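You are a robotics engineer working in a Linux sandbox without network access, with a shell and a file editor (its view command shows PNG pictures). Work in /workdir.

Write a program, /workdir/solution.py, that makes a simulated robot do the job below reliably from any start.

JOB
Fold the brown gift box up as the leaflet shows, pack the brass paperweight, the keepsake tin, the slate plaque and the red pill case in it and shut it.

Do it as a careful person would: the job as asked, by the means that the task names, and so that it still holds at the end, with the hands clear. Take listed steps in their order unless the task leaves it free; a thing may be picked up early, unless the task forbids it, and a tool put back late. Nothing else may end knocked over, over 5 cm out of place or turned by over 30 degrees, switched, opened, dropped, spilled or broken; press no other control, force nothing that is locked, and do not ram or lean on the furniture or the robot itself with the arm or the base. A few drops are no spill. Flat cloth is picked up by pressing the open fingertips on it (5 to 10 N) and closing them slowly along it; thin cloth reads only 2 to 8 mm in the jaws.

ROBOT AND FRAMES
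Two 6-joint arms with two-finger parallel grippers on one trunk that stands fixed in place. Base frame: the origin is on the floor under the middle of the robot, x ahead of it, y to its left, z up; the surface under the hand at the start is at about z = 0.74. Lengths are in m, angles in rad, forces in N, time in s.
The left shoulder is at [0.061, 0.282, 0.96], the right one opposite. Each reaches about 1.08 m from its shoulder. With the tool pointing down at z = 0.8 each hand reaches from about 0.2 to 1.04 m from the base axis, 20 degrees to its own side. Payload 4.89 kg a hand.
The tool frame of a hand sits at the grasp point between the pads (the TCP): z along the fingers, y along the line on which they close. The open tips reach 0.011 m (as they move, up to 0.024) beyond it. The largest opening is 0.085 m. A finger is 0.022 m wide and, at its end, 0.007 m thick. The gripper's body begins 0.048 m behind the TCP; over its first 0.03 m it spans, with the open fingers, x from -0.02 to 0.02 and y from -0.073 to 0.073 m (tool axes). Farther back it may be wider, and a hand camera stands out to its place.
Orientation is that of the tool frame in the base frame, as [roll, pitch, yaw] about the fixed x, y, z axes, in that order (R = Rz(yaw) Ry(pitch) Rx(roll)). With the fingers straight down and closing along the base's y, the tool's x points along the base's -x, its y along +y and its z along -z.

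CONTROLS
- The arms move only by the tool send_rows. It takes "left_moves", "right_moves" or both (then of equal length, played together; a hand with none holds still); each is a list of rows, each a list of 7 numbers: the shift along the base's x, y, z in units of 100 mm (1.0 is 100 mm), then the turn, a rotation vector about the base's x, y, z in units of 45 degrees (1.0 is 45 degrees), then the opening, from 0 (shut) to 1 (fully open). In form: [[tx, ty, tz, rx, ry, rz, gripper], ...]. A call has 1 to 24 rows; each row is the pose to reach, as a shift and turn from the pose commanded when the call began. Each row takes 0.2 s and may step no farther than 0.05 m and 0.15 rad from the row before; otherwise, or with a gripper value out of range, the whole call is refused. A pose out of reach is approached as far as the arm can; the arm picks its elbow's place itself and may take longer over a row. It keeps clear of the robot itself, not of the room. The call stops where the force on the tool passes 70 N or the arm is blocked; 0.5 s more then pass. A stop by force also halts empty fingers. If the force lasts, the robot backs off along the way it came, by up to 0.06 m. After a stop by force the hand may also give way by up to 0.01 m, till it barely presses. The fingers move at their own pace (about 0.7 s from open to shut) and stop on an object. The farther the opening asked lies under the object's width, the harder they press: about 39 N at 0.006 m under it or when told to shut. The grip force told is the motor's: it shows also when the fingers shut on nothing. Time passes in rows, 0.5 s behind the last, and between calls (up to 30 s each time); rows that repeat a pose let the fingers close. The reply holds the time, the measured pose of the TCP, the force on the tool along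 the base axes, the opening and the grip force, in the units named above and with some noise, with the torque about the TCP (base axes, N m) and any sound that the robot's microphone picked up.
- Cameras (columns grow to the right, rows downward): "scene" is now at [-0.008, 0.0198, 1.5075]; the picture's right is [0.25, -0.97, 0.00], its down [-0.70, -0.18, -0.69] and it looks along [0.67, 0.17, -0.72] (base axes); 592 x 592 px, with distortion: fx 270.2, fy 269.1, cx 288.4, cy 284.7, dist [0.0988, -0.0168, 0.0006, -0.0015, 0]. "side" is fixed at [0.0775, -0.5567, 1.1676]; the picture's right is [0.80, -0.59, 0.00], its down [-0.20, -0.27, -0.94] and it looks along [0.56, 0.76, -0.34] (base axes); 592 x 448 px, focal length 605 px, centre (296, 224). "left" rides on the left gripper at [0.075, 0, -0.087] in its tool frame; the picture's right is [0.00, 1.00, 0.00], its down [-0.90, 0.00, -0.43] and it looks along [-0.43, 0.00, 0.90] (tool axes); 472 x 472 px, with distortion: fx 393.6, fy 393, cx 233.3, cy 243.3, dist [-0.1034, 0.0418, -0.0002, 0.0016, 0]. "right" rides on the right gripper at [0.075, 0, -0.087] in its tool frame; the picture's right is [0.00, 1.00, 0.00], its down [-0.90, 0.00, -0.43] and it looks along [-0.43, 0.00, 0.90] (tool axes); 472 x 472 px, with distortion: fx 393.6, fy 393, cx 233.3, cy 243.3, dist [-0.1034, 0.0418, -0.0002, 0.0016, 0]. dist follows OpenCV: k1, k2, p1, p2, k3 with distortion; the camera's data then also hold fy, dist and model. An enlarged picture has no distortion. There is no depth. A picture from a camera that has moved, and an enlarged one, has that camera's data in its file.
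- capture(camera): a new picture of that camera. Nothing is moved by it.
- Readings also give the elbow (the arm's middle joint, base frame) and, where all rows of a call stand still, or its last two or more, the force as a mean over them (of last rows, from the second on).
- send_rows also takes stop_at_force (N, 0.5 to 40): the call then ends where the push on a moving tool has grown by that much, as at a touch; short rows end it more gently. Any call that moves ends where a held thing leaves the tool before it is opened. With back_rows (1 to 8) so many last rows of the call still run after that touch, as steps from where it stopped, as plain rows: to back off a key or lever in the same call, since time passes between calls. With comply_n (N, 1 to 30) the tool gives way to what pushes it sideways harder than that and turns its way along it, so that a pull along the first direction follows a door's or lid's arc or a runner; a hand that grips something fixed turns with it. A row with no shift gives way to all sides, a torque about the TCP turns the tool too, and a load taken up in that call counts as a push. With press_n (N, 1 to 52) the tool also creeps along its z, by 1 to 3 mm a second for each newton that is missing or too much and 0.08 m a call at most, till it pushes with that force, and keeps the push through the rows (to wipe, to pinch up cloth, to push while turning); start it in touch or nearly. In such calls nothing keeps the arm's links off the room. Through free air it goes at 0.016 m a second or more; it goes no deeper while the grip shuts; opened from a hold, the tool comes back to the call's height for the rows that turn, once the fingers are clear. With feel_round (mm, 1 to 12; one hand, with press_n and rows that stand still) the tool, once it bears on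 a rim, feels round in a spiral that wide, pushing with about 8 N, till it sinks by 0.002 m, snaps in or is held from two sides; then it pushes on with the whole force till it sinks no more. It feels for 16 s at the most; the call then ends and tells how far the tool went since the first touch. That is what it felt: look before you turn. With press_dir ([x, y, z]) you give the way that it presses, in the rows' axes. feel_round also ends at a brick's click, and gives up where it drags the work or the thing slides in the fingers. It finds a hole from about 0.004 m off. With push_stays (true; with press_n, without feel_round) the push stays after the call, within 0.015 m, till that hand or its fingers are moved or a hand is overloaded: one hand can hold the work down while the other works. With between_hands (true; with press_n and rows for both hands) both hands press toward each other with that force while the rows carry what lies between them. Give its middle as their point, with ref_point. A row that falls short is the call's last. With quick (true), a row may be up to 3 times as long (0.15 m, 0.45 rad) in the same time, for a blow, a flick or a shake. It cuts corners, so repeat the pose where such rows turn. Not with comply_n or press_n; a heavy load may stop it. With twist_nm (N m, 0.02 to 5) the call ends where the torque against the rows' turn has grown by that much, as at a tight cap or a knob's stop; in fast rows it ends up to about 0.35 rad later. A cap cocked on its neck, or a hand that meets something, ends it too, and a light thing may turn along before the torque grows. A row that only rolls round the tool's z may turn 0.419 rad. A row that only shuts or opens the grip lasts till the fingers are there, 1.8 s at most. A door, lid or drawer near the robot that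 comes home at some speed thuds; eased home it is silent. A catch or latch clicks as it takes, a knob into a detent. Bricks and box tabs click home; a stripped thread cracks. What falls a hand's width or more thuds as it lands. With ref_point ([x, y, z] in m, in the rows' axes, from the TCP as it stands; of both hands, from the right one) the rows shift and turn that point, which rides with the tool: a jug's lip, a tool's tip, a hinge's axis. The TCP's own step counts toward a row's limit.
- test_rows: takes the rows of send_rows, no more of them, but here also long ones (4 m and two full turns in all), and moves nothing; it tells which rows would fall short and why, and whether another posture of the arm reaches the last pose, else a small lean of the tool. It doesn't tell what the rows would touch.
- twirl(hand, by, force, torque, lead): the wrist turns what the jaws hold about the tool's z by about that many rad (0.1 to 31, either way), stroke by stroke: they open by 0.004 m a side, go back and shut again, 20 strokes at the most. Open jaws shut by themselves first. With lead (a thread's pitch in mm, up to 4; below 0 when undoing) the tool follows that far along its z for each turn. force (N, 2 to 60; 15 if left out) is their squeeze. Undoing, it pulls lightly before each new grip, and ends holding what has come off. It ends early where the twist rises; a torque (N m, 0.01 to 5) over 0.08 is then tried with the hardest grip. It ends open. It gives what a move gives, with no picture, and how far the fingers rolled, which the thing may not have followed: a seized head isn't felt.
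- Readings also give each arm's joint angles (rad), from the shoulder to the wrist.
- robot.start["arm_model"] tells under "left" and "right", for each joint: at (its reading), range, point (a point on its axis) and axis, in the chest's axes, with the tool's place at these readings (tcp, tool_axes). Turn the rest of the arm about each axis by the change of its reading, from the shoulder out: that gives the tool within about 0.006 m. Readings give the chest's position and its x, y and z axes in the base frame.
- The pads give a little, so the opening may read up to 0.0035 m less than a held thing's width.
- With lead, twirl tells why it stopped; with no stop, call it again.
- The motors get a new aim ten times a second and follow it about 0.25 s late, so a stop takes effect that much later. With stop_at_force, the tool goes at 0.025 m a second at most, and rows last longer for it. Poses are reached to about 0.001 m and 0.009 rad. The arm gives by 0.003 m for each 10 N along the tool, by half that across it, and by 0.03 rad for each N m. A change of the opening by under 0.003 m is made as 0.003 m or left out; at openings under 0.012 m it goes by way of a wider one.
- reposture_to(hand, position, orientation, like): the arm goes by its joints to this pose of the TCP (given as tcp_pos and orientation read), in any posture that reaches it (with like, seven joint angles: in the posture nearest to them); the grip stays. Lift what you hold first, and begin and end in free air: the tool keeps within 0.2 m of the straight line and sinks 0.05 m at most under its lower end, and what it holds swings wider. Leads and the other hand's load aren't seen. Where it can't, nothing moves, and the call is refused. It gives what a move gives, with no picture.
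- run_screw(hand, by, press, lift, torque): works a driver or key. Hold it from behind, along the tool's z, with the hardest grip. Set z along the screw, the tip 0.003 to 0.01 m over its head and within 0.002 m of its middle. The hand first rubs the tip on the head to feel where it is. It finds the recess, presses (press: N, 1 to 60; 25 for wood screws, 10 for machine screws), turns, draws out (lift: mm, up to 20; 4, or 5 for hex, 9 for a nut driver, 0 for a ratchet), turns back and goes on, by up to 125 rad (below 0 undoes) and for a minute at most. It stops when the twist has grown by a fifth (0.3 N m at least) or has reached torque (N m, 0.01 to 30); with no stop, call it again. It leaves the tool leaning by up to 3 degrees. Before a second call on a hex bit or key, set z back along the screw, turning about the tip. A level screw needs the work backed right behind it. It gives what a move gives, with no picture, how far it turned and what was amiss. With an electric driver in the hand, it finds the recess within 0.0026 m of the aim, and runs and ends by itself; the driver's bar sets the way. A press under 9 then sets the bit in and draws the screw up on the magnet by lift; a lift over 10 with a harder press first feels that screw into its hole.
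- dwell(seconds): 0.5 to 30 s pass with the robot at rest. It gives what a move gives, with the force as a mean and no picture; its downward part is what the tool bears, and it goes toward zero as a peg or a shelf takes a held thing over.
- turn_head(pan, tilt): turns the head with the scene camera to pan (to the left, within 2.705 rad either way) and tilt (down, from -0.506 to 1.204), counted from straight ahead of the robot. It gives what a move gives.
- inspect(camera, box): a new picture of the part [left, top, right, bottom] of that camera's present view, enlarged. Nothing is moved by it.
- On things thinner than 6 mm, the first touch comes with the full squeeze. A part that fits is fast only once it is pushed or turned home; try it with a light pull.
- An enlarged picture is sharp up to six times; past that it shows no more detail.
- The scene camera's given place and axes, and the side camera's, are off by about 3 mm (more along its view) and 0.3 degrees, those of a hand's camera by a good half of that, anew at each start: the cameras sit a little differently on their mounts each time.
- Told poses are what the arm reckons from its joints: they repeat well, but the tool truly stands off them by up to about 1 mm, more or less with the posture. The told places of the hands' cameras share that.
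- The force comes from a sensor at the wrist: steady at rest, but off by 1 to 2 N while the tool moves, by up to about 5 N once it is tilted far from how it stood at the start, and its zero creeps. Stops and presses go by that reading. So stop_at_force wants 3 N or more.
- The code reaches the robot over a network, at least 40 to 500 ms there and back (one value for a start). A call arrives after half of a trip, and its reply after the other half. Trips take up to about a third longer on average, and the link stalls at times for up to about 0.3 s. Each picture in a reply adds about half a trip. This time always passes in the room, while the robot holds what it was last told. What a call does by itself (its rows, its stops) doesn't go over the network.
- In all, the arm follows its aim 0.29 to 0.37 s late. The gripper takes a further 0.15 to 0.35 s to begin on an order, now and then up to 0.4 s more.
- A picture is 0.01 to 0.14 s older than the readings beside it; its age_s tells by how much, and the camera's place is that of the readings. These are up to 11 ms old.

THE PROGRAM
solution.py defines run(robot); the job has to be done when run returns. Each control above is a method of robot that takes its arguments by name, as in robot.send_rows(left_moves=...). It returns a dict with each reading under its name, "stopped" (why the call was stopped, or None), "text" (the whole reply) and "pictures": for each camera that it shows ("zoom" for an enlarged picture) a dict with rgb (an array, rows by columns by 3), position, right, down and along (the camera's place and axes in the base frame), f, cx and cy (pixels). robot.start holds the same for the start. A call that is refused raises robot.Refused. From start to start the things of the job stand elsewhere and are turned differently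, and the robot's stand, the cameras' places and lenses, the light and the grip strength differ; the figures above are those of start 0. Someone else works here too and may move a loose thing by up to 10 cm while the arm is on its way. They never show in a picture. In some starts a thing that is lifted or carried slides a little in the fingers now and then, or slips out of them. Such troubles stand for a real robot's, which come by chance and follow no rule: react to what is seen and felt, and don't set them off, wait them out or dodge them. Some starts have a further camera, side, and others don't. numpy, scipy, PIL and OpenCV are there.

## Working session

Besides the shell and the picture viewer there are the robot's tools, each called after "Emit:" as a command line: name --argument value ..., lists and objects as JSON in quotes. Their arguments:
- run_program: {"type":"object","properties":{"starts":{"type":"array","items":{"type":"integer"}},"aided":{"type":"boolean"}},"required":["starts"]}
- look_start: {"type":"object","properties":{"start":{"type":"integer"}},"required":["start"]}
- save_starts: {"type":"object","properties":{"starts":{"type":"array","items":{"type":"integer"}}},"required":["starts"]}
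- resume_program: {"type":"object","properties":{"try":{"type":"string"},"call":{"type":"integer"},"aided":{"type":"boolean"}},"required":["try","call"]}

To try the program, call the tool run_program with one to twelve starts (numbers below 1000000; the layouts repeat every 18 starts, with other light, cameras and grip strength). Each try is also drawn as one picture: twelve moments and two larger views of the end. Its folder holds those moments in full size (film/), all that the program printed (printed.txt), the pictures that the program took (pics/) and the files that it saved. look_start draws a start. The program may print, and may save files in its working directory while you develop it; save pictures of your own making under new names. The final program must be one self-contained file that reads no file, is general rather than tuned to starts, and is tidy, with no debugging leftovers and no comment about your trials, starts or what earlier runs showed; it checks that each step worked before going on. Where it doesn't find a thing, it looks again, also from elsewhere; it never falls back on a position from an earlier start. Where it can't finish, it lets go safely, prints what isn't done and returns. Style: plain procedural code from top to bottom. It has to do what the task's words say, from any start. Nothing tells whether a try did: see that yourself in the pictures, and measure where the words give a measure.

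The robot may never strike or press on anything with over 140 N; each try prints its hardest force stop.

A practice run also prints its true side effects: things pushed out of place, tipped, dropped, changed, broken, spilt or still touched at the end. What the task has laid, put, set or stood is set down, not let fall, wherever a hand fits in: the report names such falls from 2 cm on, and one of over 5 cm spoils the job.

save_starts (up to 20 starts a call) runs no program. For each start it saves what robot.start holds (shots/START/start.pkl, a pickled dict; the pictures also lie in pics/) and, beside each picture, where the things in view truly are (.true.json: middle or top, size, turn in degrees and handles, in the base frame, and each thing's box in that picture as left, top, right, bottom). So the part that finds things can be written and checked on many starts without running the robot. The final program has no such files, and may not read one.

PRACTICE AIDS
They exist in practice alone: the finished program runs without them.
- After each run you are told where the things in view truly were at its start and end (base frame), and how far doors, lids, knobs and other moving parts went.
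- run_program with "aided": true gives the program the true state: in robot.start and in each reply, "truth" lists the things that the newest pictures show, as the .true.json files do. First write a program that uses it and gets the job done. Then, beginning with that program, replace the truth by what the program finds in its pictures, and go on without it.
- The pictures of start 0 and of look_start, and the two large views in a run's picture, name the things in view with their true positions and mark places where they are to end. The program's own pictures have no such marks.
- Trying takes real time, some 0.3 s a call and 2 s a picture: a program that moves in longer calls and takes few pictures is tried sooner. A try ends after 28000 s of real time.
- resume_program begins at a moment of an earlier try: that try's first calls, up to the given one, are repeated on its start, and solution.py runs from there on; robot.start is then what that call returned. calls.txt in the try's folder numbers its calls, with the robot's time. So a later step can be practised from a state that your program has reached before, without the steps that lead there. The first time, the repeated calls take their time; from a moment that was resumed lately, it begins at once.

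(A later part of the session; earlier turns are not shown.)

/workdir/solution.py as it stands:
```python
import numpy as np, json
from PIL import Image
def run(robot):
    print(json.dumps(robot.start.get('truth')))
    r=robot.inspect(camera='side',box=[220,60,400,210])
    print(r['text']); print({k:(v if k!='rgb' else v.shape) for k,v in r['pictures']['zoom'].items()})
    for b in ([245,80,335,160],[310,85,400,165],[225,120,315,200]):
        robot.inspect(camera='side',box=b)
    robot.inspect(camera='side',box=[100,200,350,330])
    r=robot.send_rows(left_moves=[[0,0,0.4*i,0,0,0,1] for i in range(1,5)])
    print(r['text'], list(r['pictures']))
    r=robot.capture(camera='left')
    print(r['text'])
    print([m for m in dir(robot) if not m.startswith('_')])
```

Emit:
run_program --starts '[0]' --aided true

```text
start 0: the program ran to its end; ended at 3 s after 7 calls; force stops 0; side effects: none; picture: runs/002_start0/film.png
truly, at the start (base frame, m): brown gift box middle [0.558, 0.298, 0.741], turned 0.0 degrees; brass paperweight middle [0.7, 0.043, 0.748], turned -29.0 degrees; brown gift box inside top [0.558, 0.299, 0.743], turned 0.0 degrees; keepsake tin middle [0.687, -0.137, 0.749], turned -60.0 degrees; slate plaque middle [0.575, -0.097, 0.748], turned 113.0 degrees; red pill case middle [0.859, 0.092, 0.748], turned -58.0 degrees; brown gift box front wall middle [0.557, 0.195, 0.741], turned to -0.0 degrees (shut 90.0, open 0.0); brown gift box back wall middle [0.559, 0.4, 0.741], turned to -0.0 degrees (shut 90.0, open 0.0); brown gift box right side middle [0.67, 0.297, 0.741], turned to -0.0 degrees (shut 90.0, open 0.0); brown gift box left side middle [0.446, 0.298, 0.741], turned to -0.0 degrees (shut 90.0, open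 0.0); brown gift box wall top middle [0.557, 0.167, 0.741], turned to -0.0 degrees (shut 90.0, open 0.0); brown gift box right front ear middle [0.67, 0.195, 0.741], turned to -0.0 degrees (shut 90.0, open 0.0); brown gift box left front ear middle [0.445, 0.196, 0.741], turned to -0.0 degrees (shut 90.0, open 0.0); brown gift box inner wall middle [0.557, 0.138, 0.741], turned to -0.0 degrees (shut 90.0, open 0.0); brown gift box right back ear middle [0.671, 0.399, 0.741], turned to 0.0 degrees (shut 90.0, open 0.0); brown gift box left back ear middle [0.447, 0.4, 0.741], turned to 0.0 degrees (shut 90.0, open 0.0)
truly, at the end (base frame, m): brown gift box middle [0.558, 0.298, 0.741], turned 0.0 degrees; brass paperweight middle [0.7, 0.043, 0.748], turned -29.0 degrees; brown gift box inside top [0.558, 0.299, 0.743], turned 0.0 degrees; keepsake tin middle [0.687, -0.137, 0.749], turned -60.0 degrees; slate plaque middle [0.575, -0.097, 0.748], turned 113.0 degrees; red pill case middle [0.859, 0.092, 0.748], turned -58.0 degrees; blue column middle [0.648, -0.36, 0.767], turned -90.0 degrees; gold star middle [0.538, -0.38, 0.77], turned -90.0 degrees; silver collar middle [0.613, -0.42, 0.746], turned -90.0 degrees; wide foot ring middle [0.698, -0.415, 0.747], turned -90.0 degrees; brown gift box front wall middle [0.557, 0.195, 0.741], turned to -0.0 degrees (shut 90.0, open 0.0); brown gift box back wall middle [0.559, 0.4, 0.741], turned to -0.0 degrees (shut 90.0, open 0.0); brown gift box right side middle [0.67, 0.297, 0.741], turned to -0.0 degrees (shut 90.0, open 0.0); brown gift box left side middle [0.446, 0.298, 0.741], turned to -0.0 degrees (shut 90.0, open 0.0); brown gift box wall top middle [0.557, 0.167, 0.741], turned to -0.0 degrees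 (shut 90.0, open 0.0); brown gift box right front ear middle [0.67, 0.195, 0.741], turned to -0.0 degrees (shut 90.0, open 0.0)
truly, parts that move: brown gift box front wall turns from 90 (shut) to 0 (open) degrees: -0 at the start, -0 to -0 on the way, -0 at the end; brown gift box back wall turns from 90 (shut) to 0 (open) degrees: -0 at the start, -0 to -0 on the way, -0 at the end; brown gift box right side turns from 90 (shut) to 0 (open) degrees: -0 at the start, -0 to -0 on the way, -0 at the end; brown gift box left side turns from 90 (shut) to 0 (open) degrees: -0 at the start, -0 to -0 on the way, -0 at the end; brown gift box wall top turns from 90 (shut) to 0 (open) degrees: -0 at the start, -0 to -0 on the way, -0 at the end; brown gift box right front ear turns from 90 (shut) to 0 (open) degrees: -0 at the start, -0 to -0 on the way, -0 at the end; brown gift box left front ear turns from 90 (shut) to 0 (open) degrees: -0 at the start, -0 to -0 on the way, -0 at the end; brown gift box inner wall turns from 90 (shut) to 0 (open) degrees: -0 at the start, -0 to -0 on the way, -0 at the end
1], "now": -0.0, "shut_open": [90.0, 0.0]}, {"name": "brown gift box wall top", "centre": [0.557, 0.167, 0.741], "moves": "turns", "axis": [-1.0, 0.01, 0.0], "pivot": [0.557, 0.17, 0.741], "now": -0.0, "shut_open": [90.0, 0.0]}, {"name": "brown gift box right front ear", "centre": [0.67, 0.195, 0.741], "handles": [[0.665, 0.172, 0.741]], "moves": "turns", "axis": [-1.0, 0.01, 0.0], "pivot": [0.67, 0.224, 0.741], "now": -0.0, "shut_open": [90.0, 0.0]}, {"name": "brown gift box left front ear", "centre": [0.445, 0.196, 0.741], "handles": [[0.456, 0.173, 0.741]], "moves": "turns", "axis": [-1.0, 0.01, 0.0], "pivot": [0.445, 0.225, 0.741], "now": -0.0, "shut_open": [90.0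, 0.0]}, {"name": "brown gift box inner wall", "centre": [0.557, 0.138, 0.741], "handles": [[0.557, 0.121, 0.741]], "moves": "turns", "axis": [-1.0, 0.01, 0.0], "pivot": [0.557, 0.163, 0.741], "now": -0.0, "shut_open": [90.0, 0.0]}, {"name": "brown gift box right back ear", "centre": [0.671, 0.399, 0.741], "handles": [[0.667, 0.421, 0.741]], "moves": "turns", "axis": [1.0, -0.01, 0.0], "pivot": [0.671, 0.37, 0.741], "now": 0.0, "shut_open": [90.0, 0.0]}, {"name": "brown gift box left back ear", "centre": [0.447, 0.4, 0.741], "handles": [[0.457, 0.422, 0.741]], "moves": "turns", "axis": [1.0, -0.01, 0.0], "pivot": [0.446, 0.372, 0.741], "now": 0.0, "shut_open": [90.0, 0.0]}]
2.99 times; it has an f, cx and cy of its own
{'position': array([ 0.0775, -0.5567,  1.1676]), 'right': array([ 0.8042, -0.5944,  0.    ]), 'down': array([-0.2019, -0.2731, -0.9406]), 'along': array([ 0.5591,  0.7564, -0.3396]), 'f': 1808.1, 'cx': 254.2, 'cy': 489.8, 'age_s': 0.044, 'rgb': (448, 592, 3)}
clock: 2.9
left_tcp_pos: [0.5588, 0.2891, 1.1423]
left_orientation: [3.141, 0.0, 3.142]
left_ft_force: [0.3, 0.4, -0.3]
left_torque: [-0.07, 0.04, 0.01]
left_opening: 0.0851
left_finger_force: 0.1
left_joint angles: [-0.005, 0.014, 0.0, 1.559, 1.573, 1.571, -0.005]
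left_elbow: [0.0659, 0.413, 1.3851]
right_tcp_pos: [0.6322, -0.2045, 1.0751]
right_orientation: [3.141, 0.0, -3.141]
right_ft_force: [0.5, 0.1, -0.3]
right_torque: [-0.01, 0.05, 0.0]
right_opening: 0.0851
right_finger_force: 0.0
right_joint angles: [0.14, 0.258, 0.0, 1.45, 1.709, 1.571, 0.14]
right_elbow: [0.1661, -0.3979, 1.371]
left joints allow a turn about the tool's z of: [2.967, -2.967]
chest position: [0.0002, -0.0001, 0.9601]
chest axes: [[1.0, 0.0, -0.0001], [0.0, 1.0, 0.0], [0.0001, 0.0, 1.0]]
head pan, tilt: [0.248, 0.805] []
taken
['Refused', 'start']
```

```bash
cd /workdir; ls -R runs/; cat runs/002_start0/calls.txt; cat runs/002_start0/printed.txt | head -c 1500
```

```text
runs/:
002_start0

runs/002_start0:
calls.txt
film
film.png
pics
printed.txt
solution.py

runs/002_start0/film:
00_0s.png
01_0s.png
02_0s.png
03_0s.png
04_0s.png
05_0s.png
06_3s.png
07_3s.png
08_3s.png
09_3s.png
10_3s.png
11_3s.png

runs/002_start0/pics:
000_left.json
000_left.png
000_right.json
000_right.png
000_scene.json
000_scene.png
000_side.json
000_side.png
001_zoom.json
001_zoom.png
002_zoom.json
002_zoom.png
003_zoom.json
003_zoom.png
004_zoom.json
004_zoom.png
005_zoom.json
005_zoom.png
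007_left.json
007_left.png
1 0.1 s inspect
2 0.4 s inspect
3 0.7 s inspect
4 0.9 s inspect
5 1.2 s inspect
6 2.9 s send_rows
7 3.0 s capture
[{"name": "brown gift box", "centre": [0.558, 0.298, 0.741], "size": [0.173, 0.153, 0.003], "yaw": 0.0, "tilt": 0, "foot_top_z": [0.74, 0.743]}, {"name": "brass paperweight", "centre": [0.7, 0.043, 0.748], "size": [0.042, 0.042, 0.017], "yaw": -29.0, "tilt": 0, "foot_top_z": [0.74, 0.757]}, {"name": "brown gift box inside", "top": [0.558, 0.299, 0.743], "size": [0.146, 0.116], "yaw": 0.0}, {"name": "keepsake tin", "centre": [0.687, -0.137, 0.749], "size": [0.05, 0.05, 0.018], "yaw": -60.0, "tilt": 0, "foot_top_z": [0.74, 0.758]}, {"name": "slate plaque", "centre": [0.575, -0.097, 0.748], "size": [0.05, 0.04, 0.017], "yaw": 113.0, "tilt": 0, "foot_top_z": [0.74, 0.757]}, {"name": "red pill case", "centre": [0.859, 0.092, 0.748], "size": [0.066, 0.04, 0.017], "yaw": -58.0, "tilt": 0, "foot_top_z": [0.74, 0.757]}, {"name": "brown gift box front wall", "centre": [0.557, 0.195, 0.741], "moves": "turns", "axis": [-1.0, 0.01, 0.0], "pivot": [0.558, 0.221, 0.741], "now": -0.0, "shut_open": [90.0, 0.0]}, {"name": "brown gift box back wall", "centre": [0.559, 0.4, 0.741], "moves": "turns", "axis": [1.0, -0.01, 0.0], "pivot": [0.559, 0.374, 0.741], "now": -0.0, "shut_open": [90.0, 0.0]}, {"name": "brown gift box right side", "centre": [0.67, 0.297, 0.741], "moves": "turns", "axis": [-0.01, -1.0, 0.0], "pivot": [0.645, 0.297, 0.741], "now": -0.0, "shut_open": [90.0, 0.0]}, {"name": "brown gift box left side", "centre": [0.446, 0.298, 0.741], "moves": "turns", "axis": [0.01, 1.0, 0.0], "p
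```

View /workdir/runs/002_start0/pics/002_zoom.png

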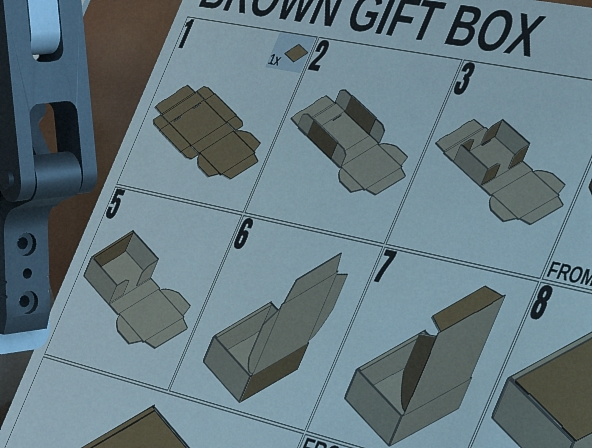

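View /workdir/runs/002_start0/pics/003_zoom.png

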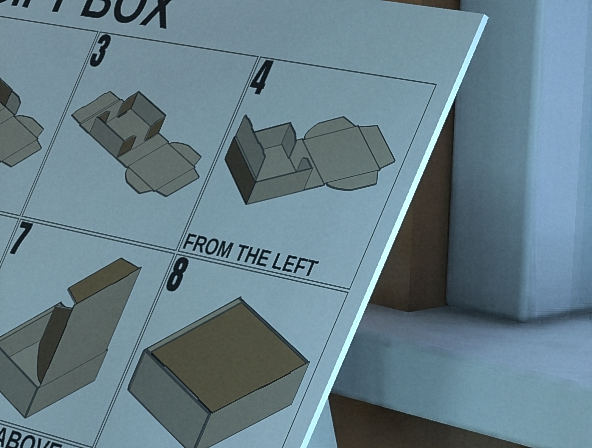

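View /workdir/runs/002_start0/pics/005_zoom.png

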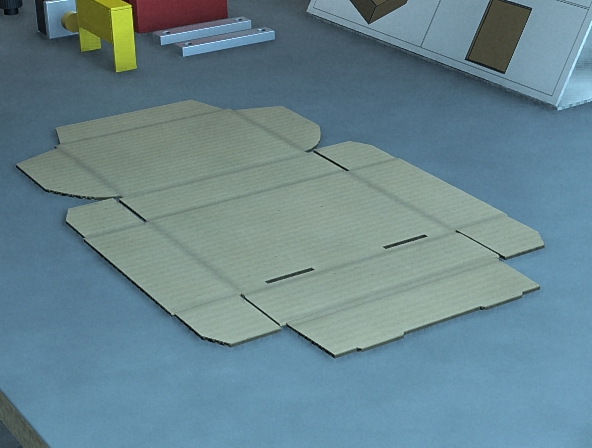

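View /workdir/runs/002_start0/pics/007_left.png

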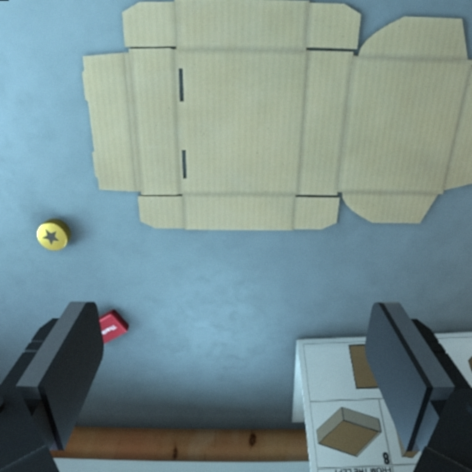

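```bash
mkdir -p /workdir/dev; cd /workdir; cat > dev/util.py <<'EOF'
import numpy as np, cv2, json, pickle, glob
from PIL import Image
def project(pic,P):
    P=np.asarray(P,float); d=P-np.asarray(pic['position'])
    z=d@np.asarray(pic['along']); x=d@np.asarray(pic['right'])/z; y=d@np.asarray(pic['down'])/z
    if 'dist' in pic and pic['dist'] is not None:
        k1,k2,p1,p2,k3=pic['dist']; r2=x*x+y*y; g=1+k1*r2+k2*r2*r2+k3*r2**3
        x,y=x*g+2*p1*x*y+p2*(r2+2*x*x), y*g+p1*(r2+2*y*y)+2*p2*x*y
        bad=r2>2.6
        x=np.where(bad,1e3,x)
    u=pic['f']*x+pic['cx']; v=pic.get('fy',pic['f'])*y+pic['cy']
    u=np.where(z>0.01,u,-1e4)
    return np.stack([u,v],-1)
def load(path):
    p=json.load(open(path[:-4]+'.json')); p['rgb']=np.array(Image.open(path).convert('RGB')); return p
def ortho(pic,o,eu,ev,nu,nv,res):
    a,b=np.meshgrid(np.arange(nu)*res,np.arange(nv)*res)
    P=np.asarray(o)+a[...,None]*np.asarray(eu)+b[...,None]*np.asarray(ev)
    uv=project(pic,P).astype(np.float32)
    return cv2.remap(pic['rgb'],uv[...,0],uv[...,1],cv2.INTER_LINEAR)
def truth(s):
    T={}
    for f in glob.glob(f'/workdir/shots/{s}/pics/*.true.json'):
        for t in json.load(open(f))['things']: T[t['name']]=t
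    return T
def start(s): return pickle.load(open(f'/workdir/shots/{s}/start.pkl','rb'))
EOF
cat > /tmp/t.py <<'EOF'
import sys; sys.path.insert(0,'/workdir/dev')
from util import *
ims=[]
for s in range(18):
    d=start(s); im=ortho(d['pictures']['scene'],[1.15,0.8,0.742],[0,-1,0],[-1,0,0],400,280,0.0035).copy()
    for x in np.arange(0.2,1.2,0.1):
        for y in np.arange(-0.6,0.8,0.1):
            cv2.circle(im,(int((0.8-y)/0.0035),int((1.15-x)/0.0035)),1,(255,255,0) if abs(y)>0.01 else (255,0,0),-1)
    cv2.putText(im,str(s),(5,270),0,0.7,(255,255,255),2); ims.append(im)
for k in range(2):
    g=np.vstack([np.hstack(ims[9*k+3*i:9*k+3*i+3]) for i in range(3)])
    Image.fromarray(g).save(f'/tmp/g{k}.png')
EOF
python3 /tmp/t.py; python3 -c "import mujoco" ; pip list 2>/dev/null | head -50
```

```text
(no output)
```

View /tmp/g0.png

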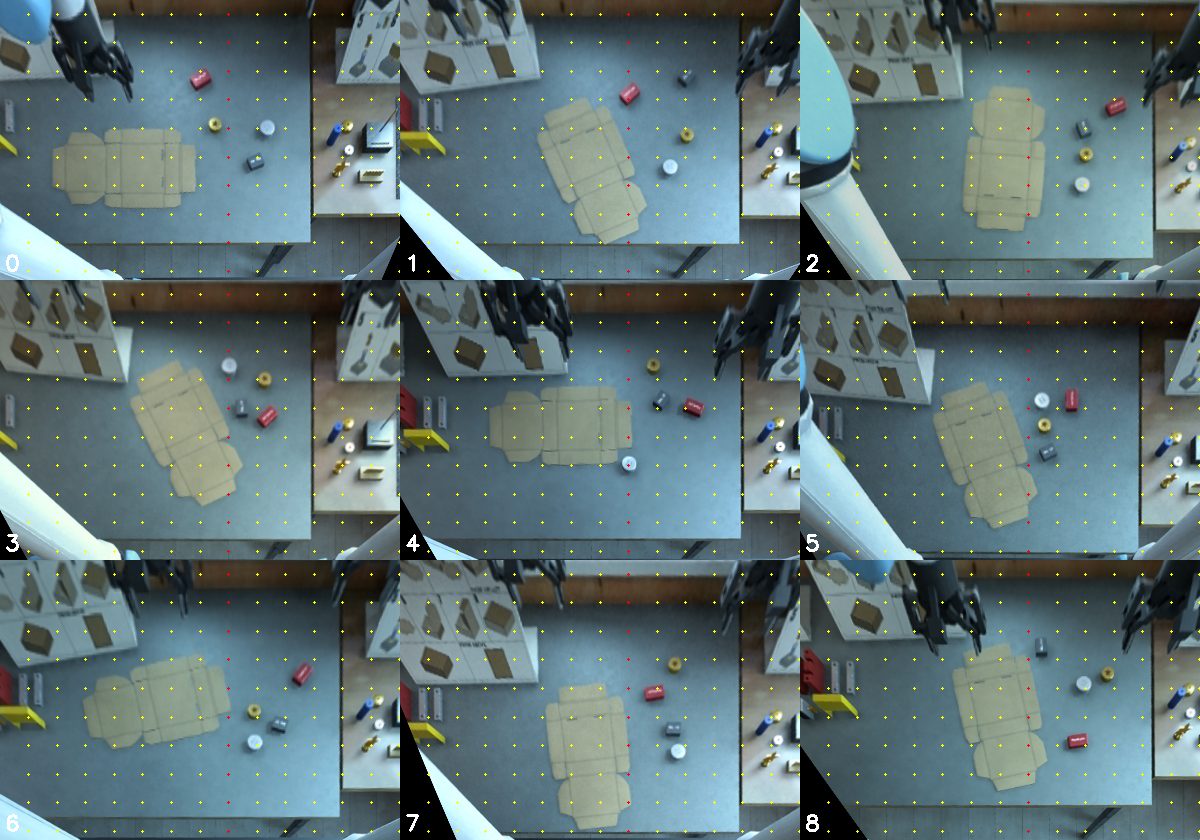

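View /tmp/g1.png

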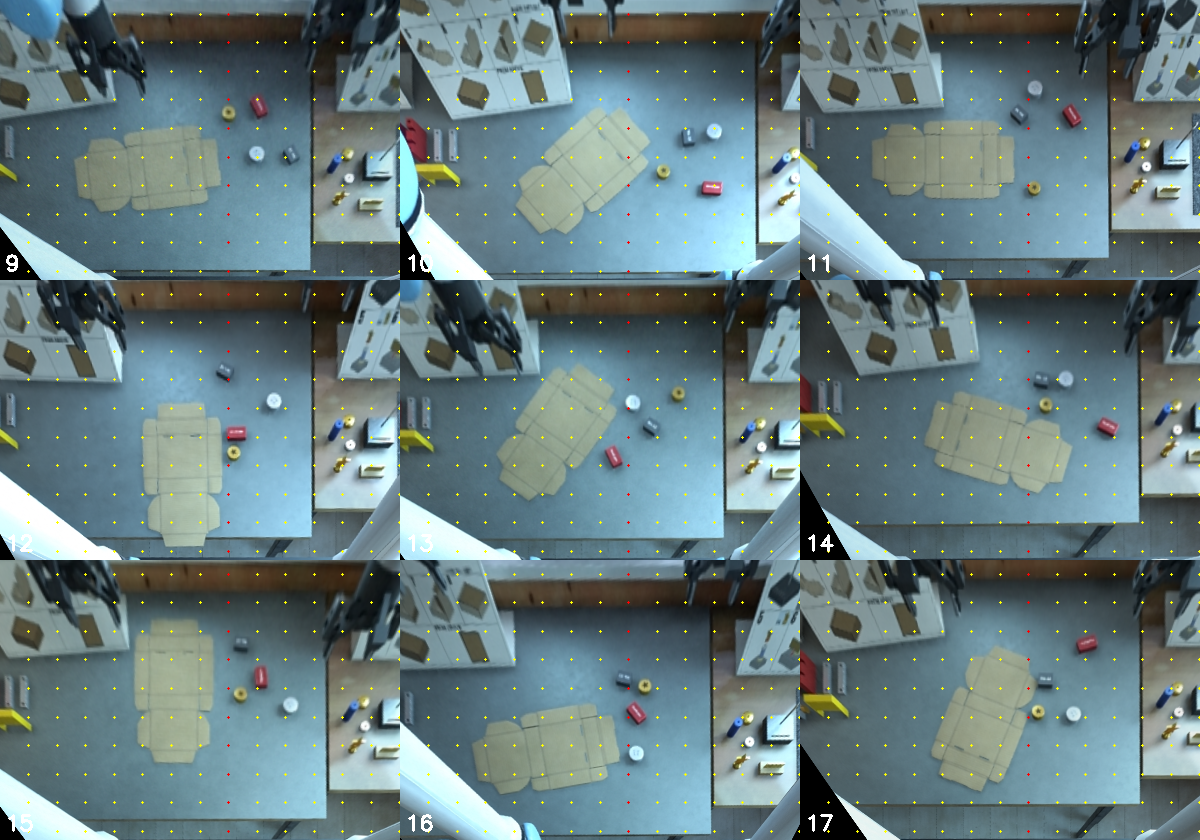

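```bash
cd /workdir; python3 -c "
import importlib
for m in ['mujoco','matplotlib','numba','sklearn','skimage','torch','trimesh','shapely']:
    try:
        x=importlib.import_module(m); print(m,getattr(x,'__version__','?'))
    except Exception as e: print(m,'no')
"; which gcc g++ cc
cat > dev/lib0.py <<'EOF'
import numpy as np, json, time
from scipy.spatial.transform import Rotation as Rot

def rpy(o): return Rot.from_euler('xyz', o).as_matrix()
def unit(v):
    v=np.asarray(v,float); return v/np.linalg.norm(v)
def frame(z,y):
    z=unit(z); y=np.asarray(y,float); y=unit(y-z*(y@z)); return np.column_stack([np.cross(y,z),y,z])
def rotv(v): return Rot.from_rotvec(v).as_matrix()
def logr(R): return Rot.from_matrix(R).as_rotvec()
class S: pass
def init(robot):
    S.robot=robot; S.r=robot.start; S.cmd={}; S.grip={}; S.n=0
    for h in ('left','right'):
        sync(h); S.grip[h]=min(1,S.r[h+'_opening']/0.085)
def meas(h): return np.array(S.r[h+'_tcp_pos']), rpy(S.r[h+'_orientation'])
def sync(h): S.cmd[h]=meas(h)
def force(h): return np.array(S.r[h+'_ft_force'])
def path(h,wps,step=0.045,astep=0.14):
    p,R=S.cmd[h]; g=S.grip[h]; out=[]
    for w in wps:
        p1=np.asarray(w[0],float); R1=R if len(w)<2 or w[1] is None else w[1]; g1=g if len(w)<3 or w[2] is None else w[2]
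        rv=logr(R1@R.T); n=max(1,int(np.ceil(max(np.linalg.norm(p1-p)/step,np.linalg.norm(rv)/astep))))
        for i in range(1,n+1): out.append((p+(p1-p)*i/n, rotv(rv*i/n)@R, g1))
        p,R,g=p1,R1,g1
    return out
def play(rows,**kw):
    n=max(len(v) for v in rows.values())
    rows={h:v+[v[-1]]*(n-len(v)) for h,v in rows.items()}
    for i in range(0,n,24):
        a={}
        for h,v in rows.items():
            p0,R0=S.cmd[h]
            a[h+'_moves']=[[*map(float,(p-p0)*10),*map(float,logr(R@R0.T)/(np.pi/4)),float(g)] for p,R,g in v[i:i+24]]
        S.r=S.robot.send_rows(**a,**kw); S.n+=1
        for h,v in rows.items():
            p,R,g=v[i:i+24][-1]; S.cmd[h]=(p,R); S.grip[h]=g
            if S.r['stopped'] or 'press_n' in kw or 'comply_n' in kw: sync(h)
        if S.r['stopped']:
            print('  stopped:',S.r['stopped']); break
    return S.r
def move(h,*wps,step=0.045,astep=0.14,**kw): return play({h:path(h,wps,step,astep)},**kw)
def move2(l,r,step=0.045,astep=0.14,**kw): return play({'left':path('left',l,step,astep),'right':path('right',r,step,astep)},**kw)
def snap(c):
    r=S.robot.capture(camera=c); S.n+=1; S.t=r.get('truth'); return r['pictures'][c]
def zoom(c,box):
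    r=S.robot.inspect(camera=c,box=[int(x) for x in box]); S.n+=1; S.t=r.get('truth'); return r['pictures']['zoom']
def project(pic,P):
    P=np.asarray(P,float); d=P-np.asarray(pic['position'])
    z=d@np.asarray(pic['along']); x=d@np.asarray(pic['right'])/z; y=d@np.asarray(pic['down'])/z
    if 'dist' in pic:
        k1,k2,p1,p2,k3=pic['dist']; r2=x*x+y*y; g=1+k1*r2+k2*r2*r2+k3*r2**3
        x,y=x*g+2*p1*x*y+p2*(r2+2*x*x), y*g+p1*(r2+2*y*y)+2*p2*x*y
    return np.stack([pic['f']*x+pic['cx'],pic.get('fy',pic['f'])*y+pic['cy']],-1)
DOWN=frame([0,0,-1],[0,1,0])
EOF
cat > dev/exp.py <<'EOF'
def run(robot):
    init(robot)
    move('right',([0.55,-0.2,1.05],DOWN,0))
    R=rotv([0,np.radians(25.5),0])@DOWN
    for y in (0.2,0.33,0.47):
        c=np.array([0.558,y,1.09])
        move('left',(c-R@np.array([0.075,0,-0.087]),R,1))
        snap('left')
        for b in ([50,60,250,260],[220,60,420,260],[50,220,250,420],[220,220,420,420]): zoom('left',b)
    robot.turn_head(pan=-0.35,tilt=0.55)
    p=snap('scene'); u=project(p,[0.55,-0.2,1.1]); zoom('scene',[u[0]-70,u[1]-70,u[0]+70,u[1]+70])
    move('right',([0.62,-0.05,0.82],DOWN,0))
    p=snap('side'); u=project(p,[0.62,-0.05,0.9]); zoom('side',[u[0]-130,u[1]-130,u[0]+130,u[1]+130])
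    snap('right')
    move('right',([0.62,-0.05,0.82],DOWN,1))
    zoom('side',[u[0]-130,u[1]-130,u[0]+130,u[1]+130])
EOF
cat dev/lib0.py dev/exp.py > solution.py
```

```text
mujoco 3.10.0
matplotlib no
numba no
sklearn no
skimage no
torch no
trimesh no
shapely nowhich: no gcc in (/usr/local/sbin:/usr/local/bin:/usr/sbin:/usr/bin:/sbin:/bin)
which: no g++ in (/usr/local/sbin:/usr/local/bin:/usr/sbin:/usr/bin:/sbin:/bin)
which: no cc in (/usr/local/sbin:/usr/local/bin:/usr/sbin:/usr/bin:/sbin:/bin)
```

Emit:
run_program --starts '[0]'

```text
start 0: the program ran to its end; ended at 17 s after 28 calls; force stops 0; side effects: none; picture: runs/003_start0/film.png
truly, at the start (base frame, m): brown gift box middle [0.558, 0.298, 0.741], turned 0.0 degrees; brass paperweight middle [0.7, 0.043, 0.748], turned -29.0 degrees; brown gift box inside top [0.558, 0.299, 0.743], turned 0.0 degrees; keepsake tin middle [0.687, -0.137, 0.749], turned -60.0 degrees; slate plaque middle [0.575, -0.097, 0.748], turned 113.0 degrees; red pill case middle [0.859, 0.092, 0.748], turned -58.0 degrees; brown gift box front wall middle [0.557, 0.195, 0.741], turned to -0.0 degrees (shut 90.0, open 0.0); brown gift box back wall middle [0.559, 0.4, 0.741], turned to -0.0 degrees (shut 90.0, open 0.0); brown gift box right side middle [0.67, 0.297, 0.741], turned to -0.0 degrees (shut 90.0, open 0.0); brown gift box left side middle [0.446, 0.298, 0.741], turned to -0.0 degrees (shut 90.0, open 0.0); brown gift box wall top middle [0.557, 0.167, 0.741], turned to -0.0 degrees (shut 90.0, open 0.0); brown gift box right front ear middle [0.67, 0.195, 0.741], turned to -0.0 degrees (shut 90.0, open 0.0); brown gift box left front ear middle [0.445, 0.196, 0.741], turned to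 -0.0 degrees (shut 90.0, open 0.0); brown gift box inner wall middle [0.557, 0.138, 0.741], turned to -0.0 degrees (shut 90.0, open 0.0); brown gift box right back ear middle [0.671, 0.399, 0.741], turned to 0.0 degrees (shut 90.0, open 0.0); brown gift box left back ear middle [0.447, 0.4, 0.741], turned to 0.0 degrees (shut 90.0, open 0.0)
truly, at the end (base frame, m): brown gift box middle [0.558, 0.298, 0.741], turned 0.0 degrees; brass paperweight middle [0.7, 0.043, 0.748], turned -29.0 degrees; brown gift box inside top [0.558, 0.299, 0.743], turned 0.0 degrees; keepsake tin middle [0.687, -0.137, 0.749], turned -60.0 degrees; slate plaque middle [0.575, -0.097, 0.748], turned 113.0 degrees; red pill case middle [0.859, 0.092, 0.748], turned -58.0 degrees; brown gift box inner wall middle [0.557, 0.138, 0.741], turned to -0.0 degrees (shut 90.0, open 0.0); brown gift box wall top middle [0.557, 0.167, 0.741], turned to -0.0 degrees (shut 90.0, open 0.0); brown gift box lid middle [0.559, 0.497, 0.741], turned to 0.0 degrees (shut 90.0, open 0.0); brown gift box back wall middle [0.559, 0.4, 0.741], turned to -0.0 degrees (shut 90.0, open 0.0); brown gift box right lid wing middle [0.661, 0.5, 0.741], turned to 0.0 degrees (shut 90.0, open 0.0); brown gift box right front ear middle [0.67, 0.195, 0.741], turned to -0.0 degrees (shut 90.0, open 0.0); brown gift box right back ear middle [0.671, 0.399, 0.741], turned to 0.0 degrees (shut 90.0, open 0.0); brown gift box front wall middle [0.557, 0.195, 0.741], turned to -0.0 degrees (shut 90.0, open 0.0); brown gift box lid flap middle [0.56, 0.589, 0.741], turned to 0.0 degrees (shut 90.0, open 0.0); brown gift box left lid wing middle [0.458, 0.501, 0.741], turned to 0.0 degrees (shut 90.0, open 0.0)
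truly, parts that move: brown gift box front wall turns from 90 (shut) to 0 (open) degrees: -0 at the start, -0 to -0 on the way, -0 at the end; brown gift box back wall turns from 90 (shut) to 0 (open) degrees: -0 at the start, -0 to -0 on the way, -0 at the end; brown gift box right side turns from 90 (shut) to 0 (open) degrees: -0 at the start, -0 to -0 on the way, -0 at the end; brown gift box left side turns from 90 (shut) to 0 (open) degrees: -0 at the start, -0 to -0 on the way, -0 at the end; brown gift box wall top turns from 90 (shut) to 0 (open) degrees: -0 at the start, -0 to -0 on the way, -0 at the end; brown gift box right front ear turns from 90 (shut) to 0 (open) degrees: -0 at the start, -0 to -0 on the way, -0 at the end; brown gift box left front ear turns from 90 (shut) to 0 (open) degrees: -0 at the start, -0 to -0 on the way, -0 at the end; brown gift box inner wall turns from 90 (shut) to 0 (open) degrees: -0 at the start, -0 to -0 on the way, -0 at the end
```

```bash
cd /workdir; ls runs/003_start0/pics/*.png | tr '\n' ' '; cat > /tmp/t.py <<'EOF'
import sys; sys.path.insert(0,'/workdir/dev')
from util import *
fs=sorted(glob.glob('runs/003_start0/pics/*_zoom.png'))[:12]
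a=np.radians(-0.42); c=np.array([0.5582,0.2977,0.743]); eu=np.array([np.cos(a),np.sin(a),0]); ev=np.array([-np.sin(a),np.cos(a),0])
res=0.0004; nu,nv=1350,760
o=c-0.21*ev-0.152*eu
acc=np.zeros((nv,nu,3)); w=np.zeros((nv,nu,1))
for f in fs:
    p=load(f); im=ortho(p,o,ev,eu,nu,nv,res).astype(float)
    p['rgb']=np.pad(np.ones((p['rgb'].shape[0]-4,p['rgb'].shape[1]-4,3),np.float32),((2,2),(2,2),(0,0))); m=ortho(p,o,ev,eu,nu,nv,res)[...,:1]>0.99
    A,B=np.meshgrid(np.arange(nu)*res,np.arange(nv)*res); P=o+A[...,None]*ev+B[...,None]*eu
    d=np.linalg.norm(P[...,:2]-np.array(p['position'])[:2],axis=-1)[...,None]
    ww=m*np.exp(-d*d/0.002)
    acc+=im*ww; w+=ww
im=(acc/(w+1e-30)).astype(np.uint8)
np.save('/tmp/blank.npy',im)
for v in np.arange(-0.2,0.33,0.02):
    for u in np.arange(-0.14,0.15,0.02):
        cv2.circle(im,(int(round((v+0.21)/res)),int(round((u+0.152)/res))),1,(255,0,0),-1)
    cv2.putText(im,'%d'%round(v*1000),(int((v+0.21)/res)-12,12),0,0.4,(255,255,0),1)
for u in np.arange(-0.14,0.15,0.02): cv2.putText(im,'%d'%round(u*1000),(0,int((u+0.152)/res)+4),0,0.4,(255,255,0),1)
Image.fromarray(im).save('/tmp/a.png')
fs=sorted(glob.glob('runs/003_start0/pics/*.png'))[-4:]
ims=[cv2.resize(np.array(Image.open(f).convert('RGB')),None,fx=448/Image.open(f).size[1],fy=448/Image.open(f).size[1]) for f in fs]
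Image.fromarray(np.hstack(ims)).save('/tmp/b.png')
EOF
python3 /tmp/t.py
```

```text
runs/003_start0/pics/000_left.png runs/003_start0/pics/000_right.png runs/003_start0/pics/000_scene.png runs/003_start0/pics/000_side.png runs/003_start0/pics/003_left.png runs/003_start0/pics/004_zoom.png runs/003_start0/pics/005_zoom.png runs/003_start0/pics/006_zoom.png runs/003_start0/pics/007_zoom.png runs/003_start0/pics/010_left.png runs/003_start0/pics/011_zoom.png runs/003_start0/pics/012_zoom.png runs/003_start0/pics/013_zoom.png runs/003_start0/pics/014_zoom.png runs/003_start0/pics/016_left.png runs/003_start0/pics/017_zoom.png runs/003_start0/pics/018_zoom.png runs/003_start0/pics/019_zoom.png runs/003_start0/pics/020_zoom.png runs/003_start0/pics/023_scene.png runs/003_start0/pics/024_zoom.png runs/003_start0/pics/026_side.png runs/003_start0/pics/027_zoom.png runs/003_start0/pics/028_right.png runs/003_start0/pics/031_zoom.png 
```

View /tmp/a.png

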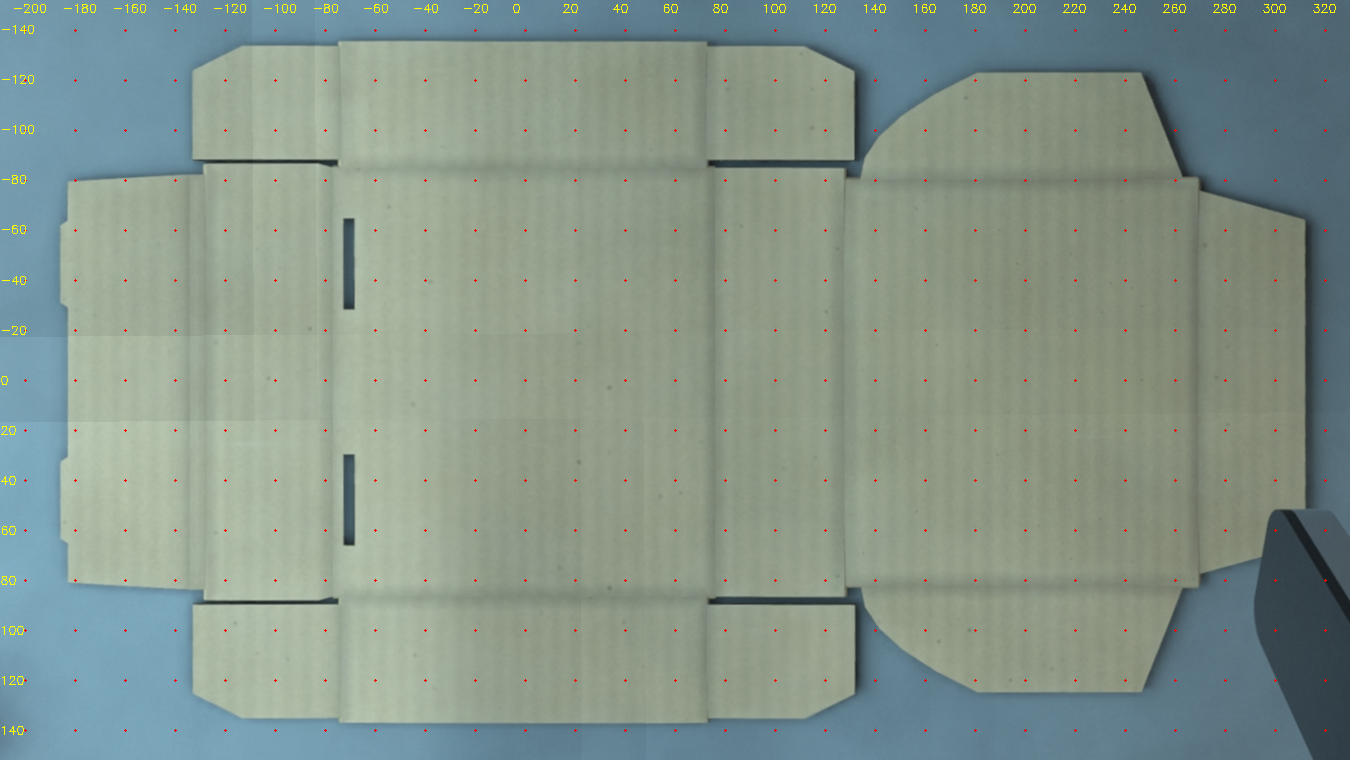

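View /tmp/b.png

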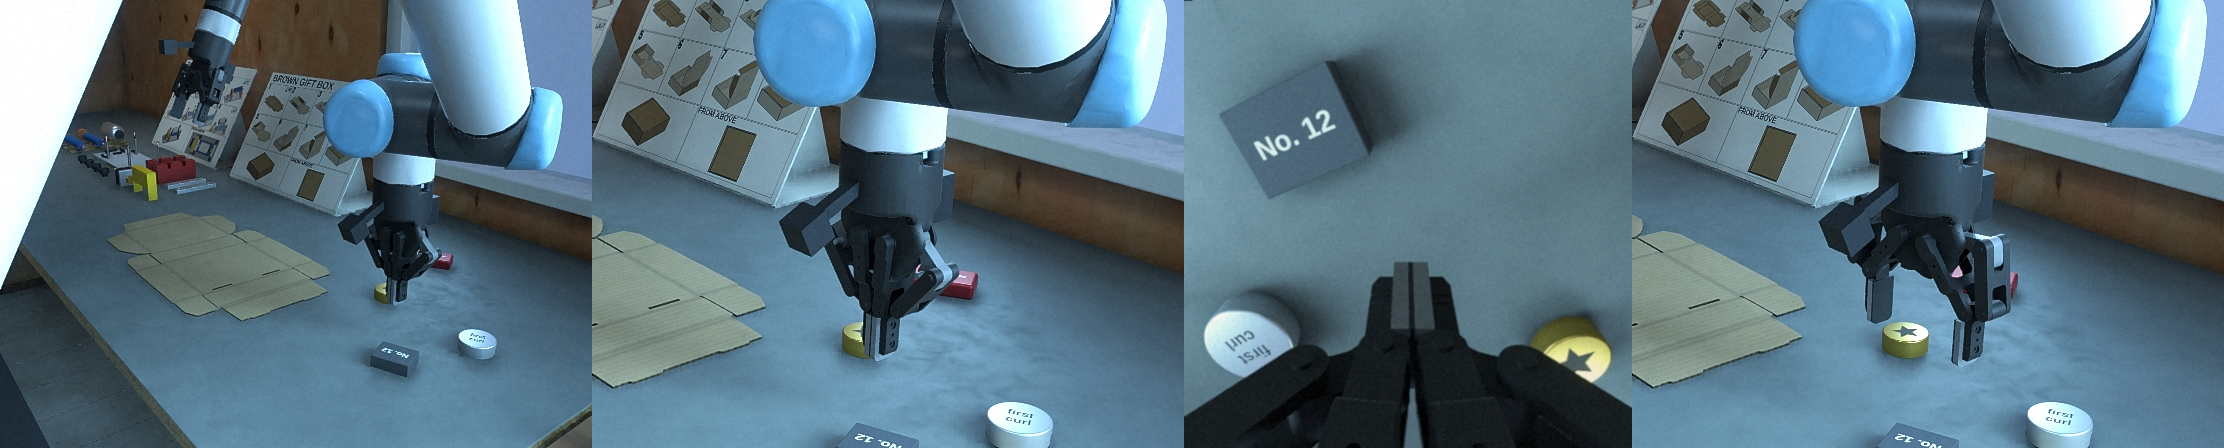

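```bash
cd /workdir
cat >> dev/lib0.py <<'EOF'
SHORT={'front wall':'F','back wall':'B','right side':'RS','left side':'LS','wall top':'T','inner wall':'I','right front ear':'rf','left front ear':'lf','right back ear':'rb','left back ear':'lb','lid':'L','lid flap':'FL','right lid wing':'rw','left lid wing':'lw'}
def tr(t=None):
    t=t if t is not None else S.r.get('truth')
    return {x['name'].replace('brown gift box ','').replace('brown gift box','box'):x for x in (t or [])}
def show(tag,t=None):
    T=tr(t); s=' '.join('%s=%.0f'%(SHORT[k],T[k]['now']) for k in SHORT if k in T and abs(T[k]['now'])>0.5)
    b=T.get('box'); bs='box %s yaw %s tilt %s'%(b['centre'],b['yaw'],b['tilt']) if b else ''
    snd=[l for l in S.r['text'].split('\n') if 'sound' in l or 'hear' in l or 'click' in l]
    print('#%d %s | %s | %s | L%s R%s'%(S.n,tag,s,bs,S.r['left_ft_force'],S.r['right_ft_force']),*snd)
def setbox(c,yaw):
    S.c=np.array([c[0],c[1],0.74]); S.B=rotv([0,0,yaw])
def W(u,v,z): return S.c+S.B@np.array([u,v,z])*1e-3
def D(u,v,z): return S.B@unit([u,v,z])
def tipoff(g):
    return 0.0112+np.sqrt(0.0575**2-(0.037-0.0427*(1-g))**2)-0.044
def at(p,R,g=0,x=0,y=0):
    return (np.asarray(p)-R@np.array([x*1e-3,y*1e-3,tipoff(g)]),R,g)
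EOF
cat > dev/exp.py <<'EOF'
def run(robot):
    init(robot); setbox([0.5582,0.2977],np.radians(-0.42))
    # left holds, leaning away from the right hand
    RL=frame(D(-0.35,-0.35,-1),D(1,-1,0)); 
    if (RL[:,0]@D(1,1,0))<0: RL=frame(D(-0.35,-0.35,-1),D(-1,1,0))
    RL=frame(D(0,-0.5,-1),D(1,0,0))
    print(RL[:,0])
    if RL[1,0]<0: RL=frame(D(0,-0.5,-1),D(-1,0,0))
    RR=DOWN
    move2([at(W(0,40,120),RL,0,x=-11)],[at(W(-142,-40,150),RR,0,x=-11)])
    move('left',at(W(0,40,10),RL,0,x=11))
    move('left',at(W(0,40,-5),RL,0,x=11),stop_at_force=5); print(S.r['left_tcp_pos'],at(W(0,40,3),RL,0,x=11)[0]); show('hold')
    move('right',at(W(-142,-40,10),RR,0,x=-11))
    move('right',at(W(-142,-40,-5),RR,0,x=-11),stop_at_force=4); print(S.r['text'],at(W(-142,-40,0),RR,0,x=-11)[0]); show('table')
    p,R=S.cmd['left']; move('left',(p-[0,0,0.003],)); show('press')
    move('right',at(W(-142,-40,1),RR,0,x=-11)); show('up')
    snap('scene'); show('pic',S.t)
    for u in (-138,-137,-136,-135,-134.5):
        move('right',at(W(u,-40,0.7),RR,0,x=-11)); show('in %s %s'%(u,S.r['right_tcp_pos']))
    for a in (5,10,15,20,30,45,60,75,90):
        t=np.radians(a); u=-86.5-48*np.cos(t)-1.5*np.sin(t); z=0.7+(48*np.sin(t) if a<=30 else 24)
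        if a>30: u=-86.5-24/np.tan(t)-1.5/np.sin(t)
        move('right',at(W(u,-40,z),RR,0,x=-11)); show('lift %d'%a)
        if a in (10,45,90): zoom('side',[100,120,350,330])
    move('right',at(W(-150,-40,25),RR,0,x=-11)); show('released')
    zoom('side',[100,120,350,330])
    for k in range(3):
        S.r=robot.dwell(seconds=5); show('wait')
EOF
cat dev/lib0.py dev/exp.py > solution.py
```

```text
(no output)
```

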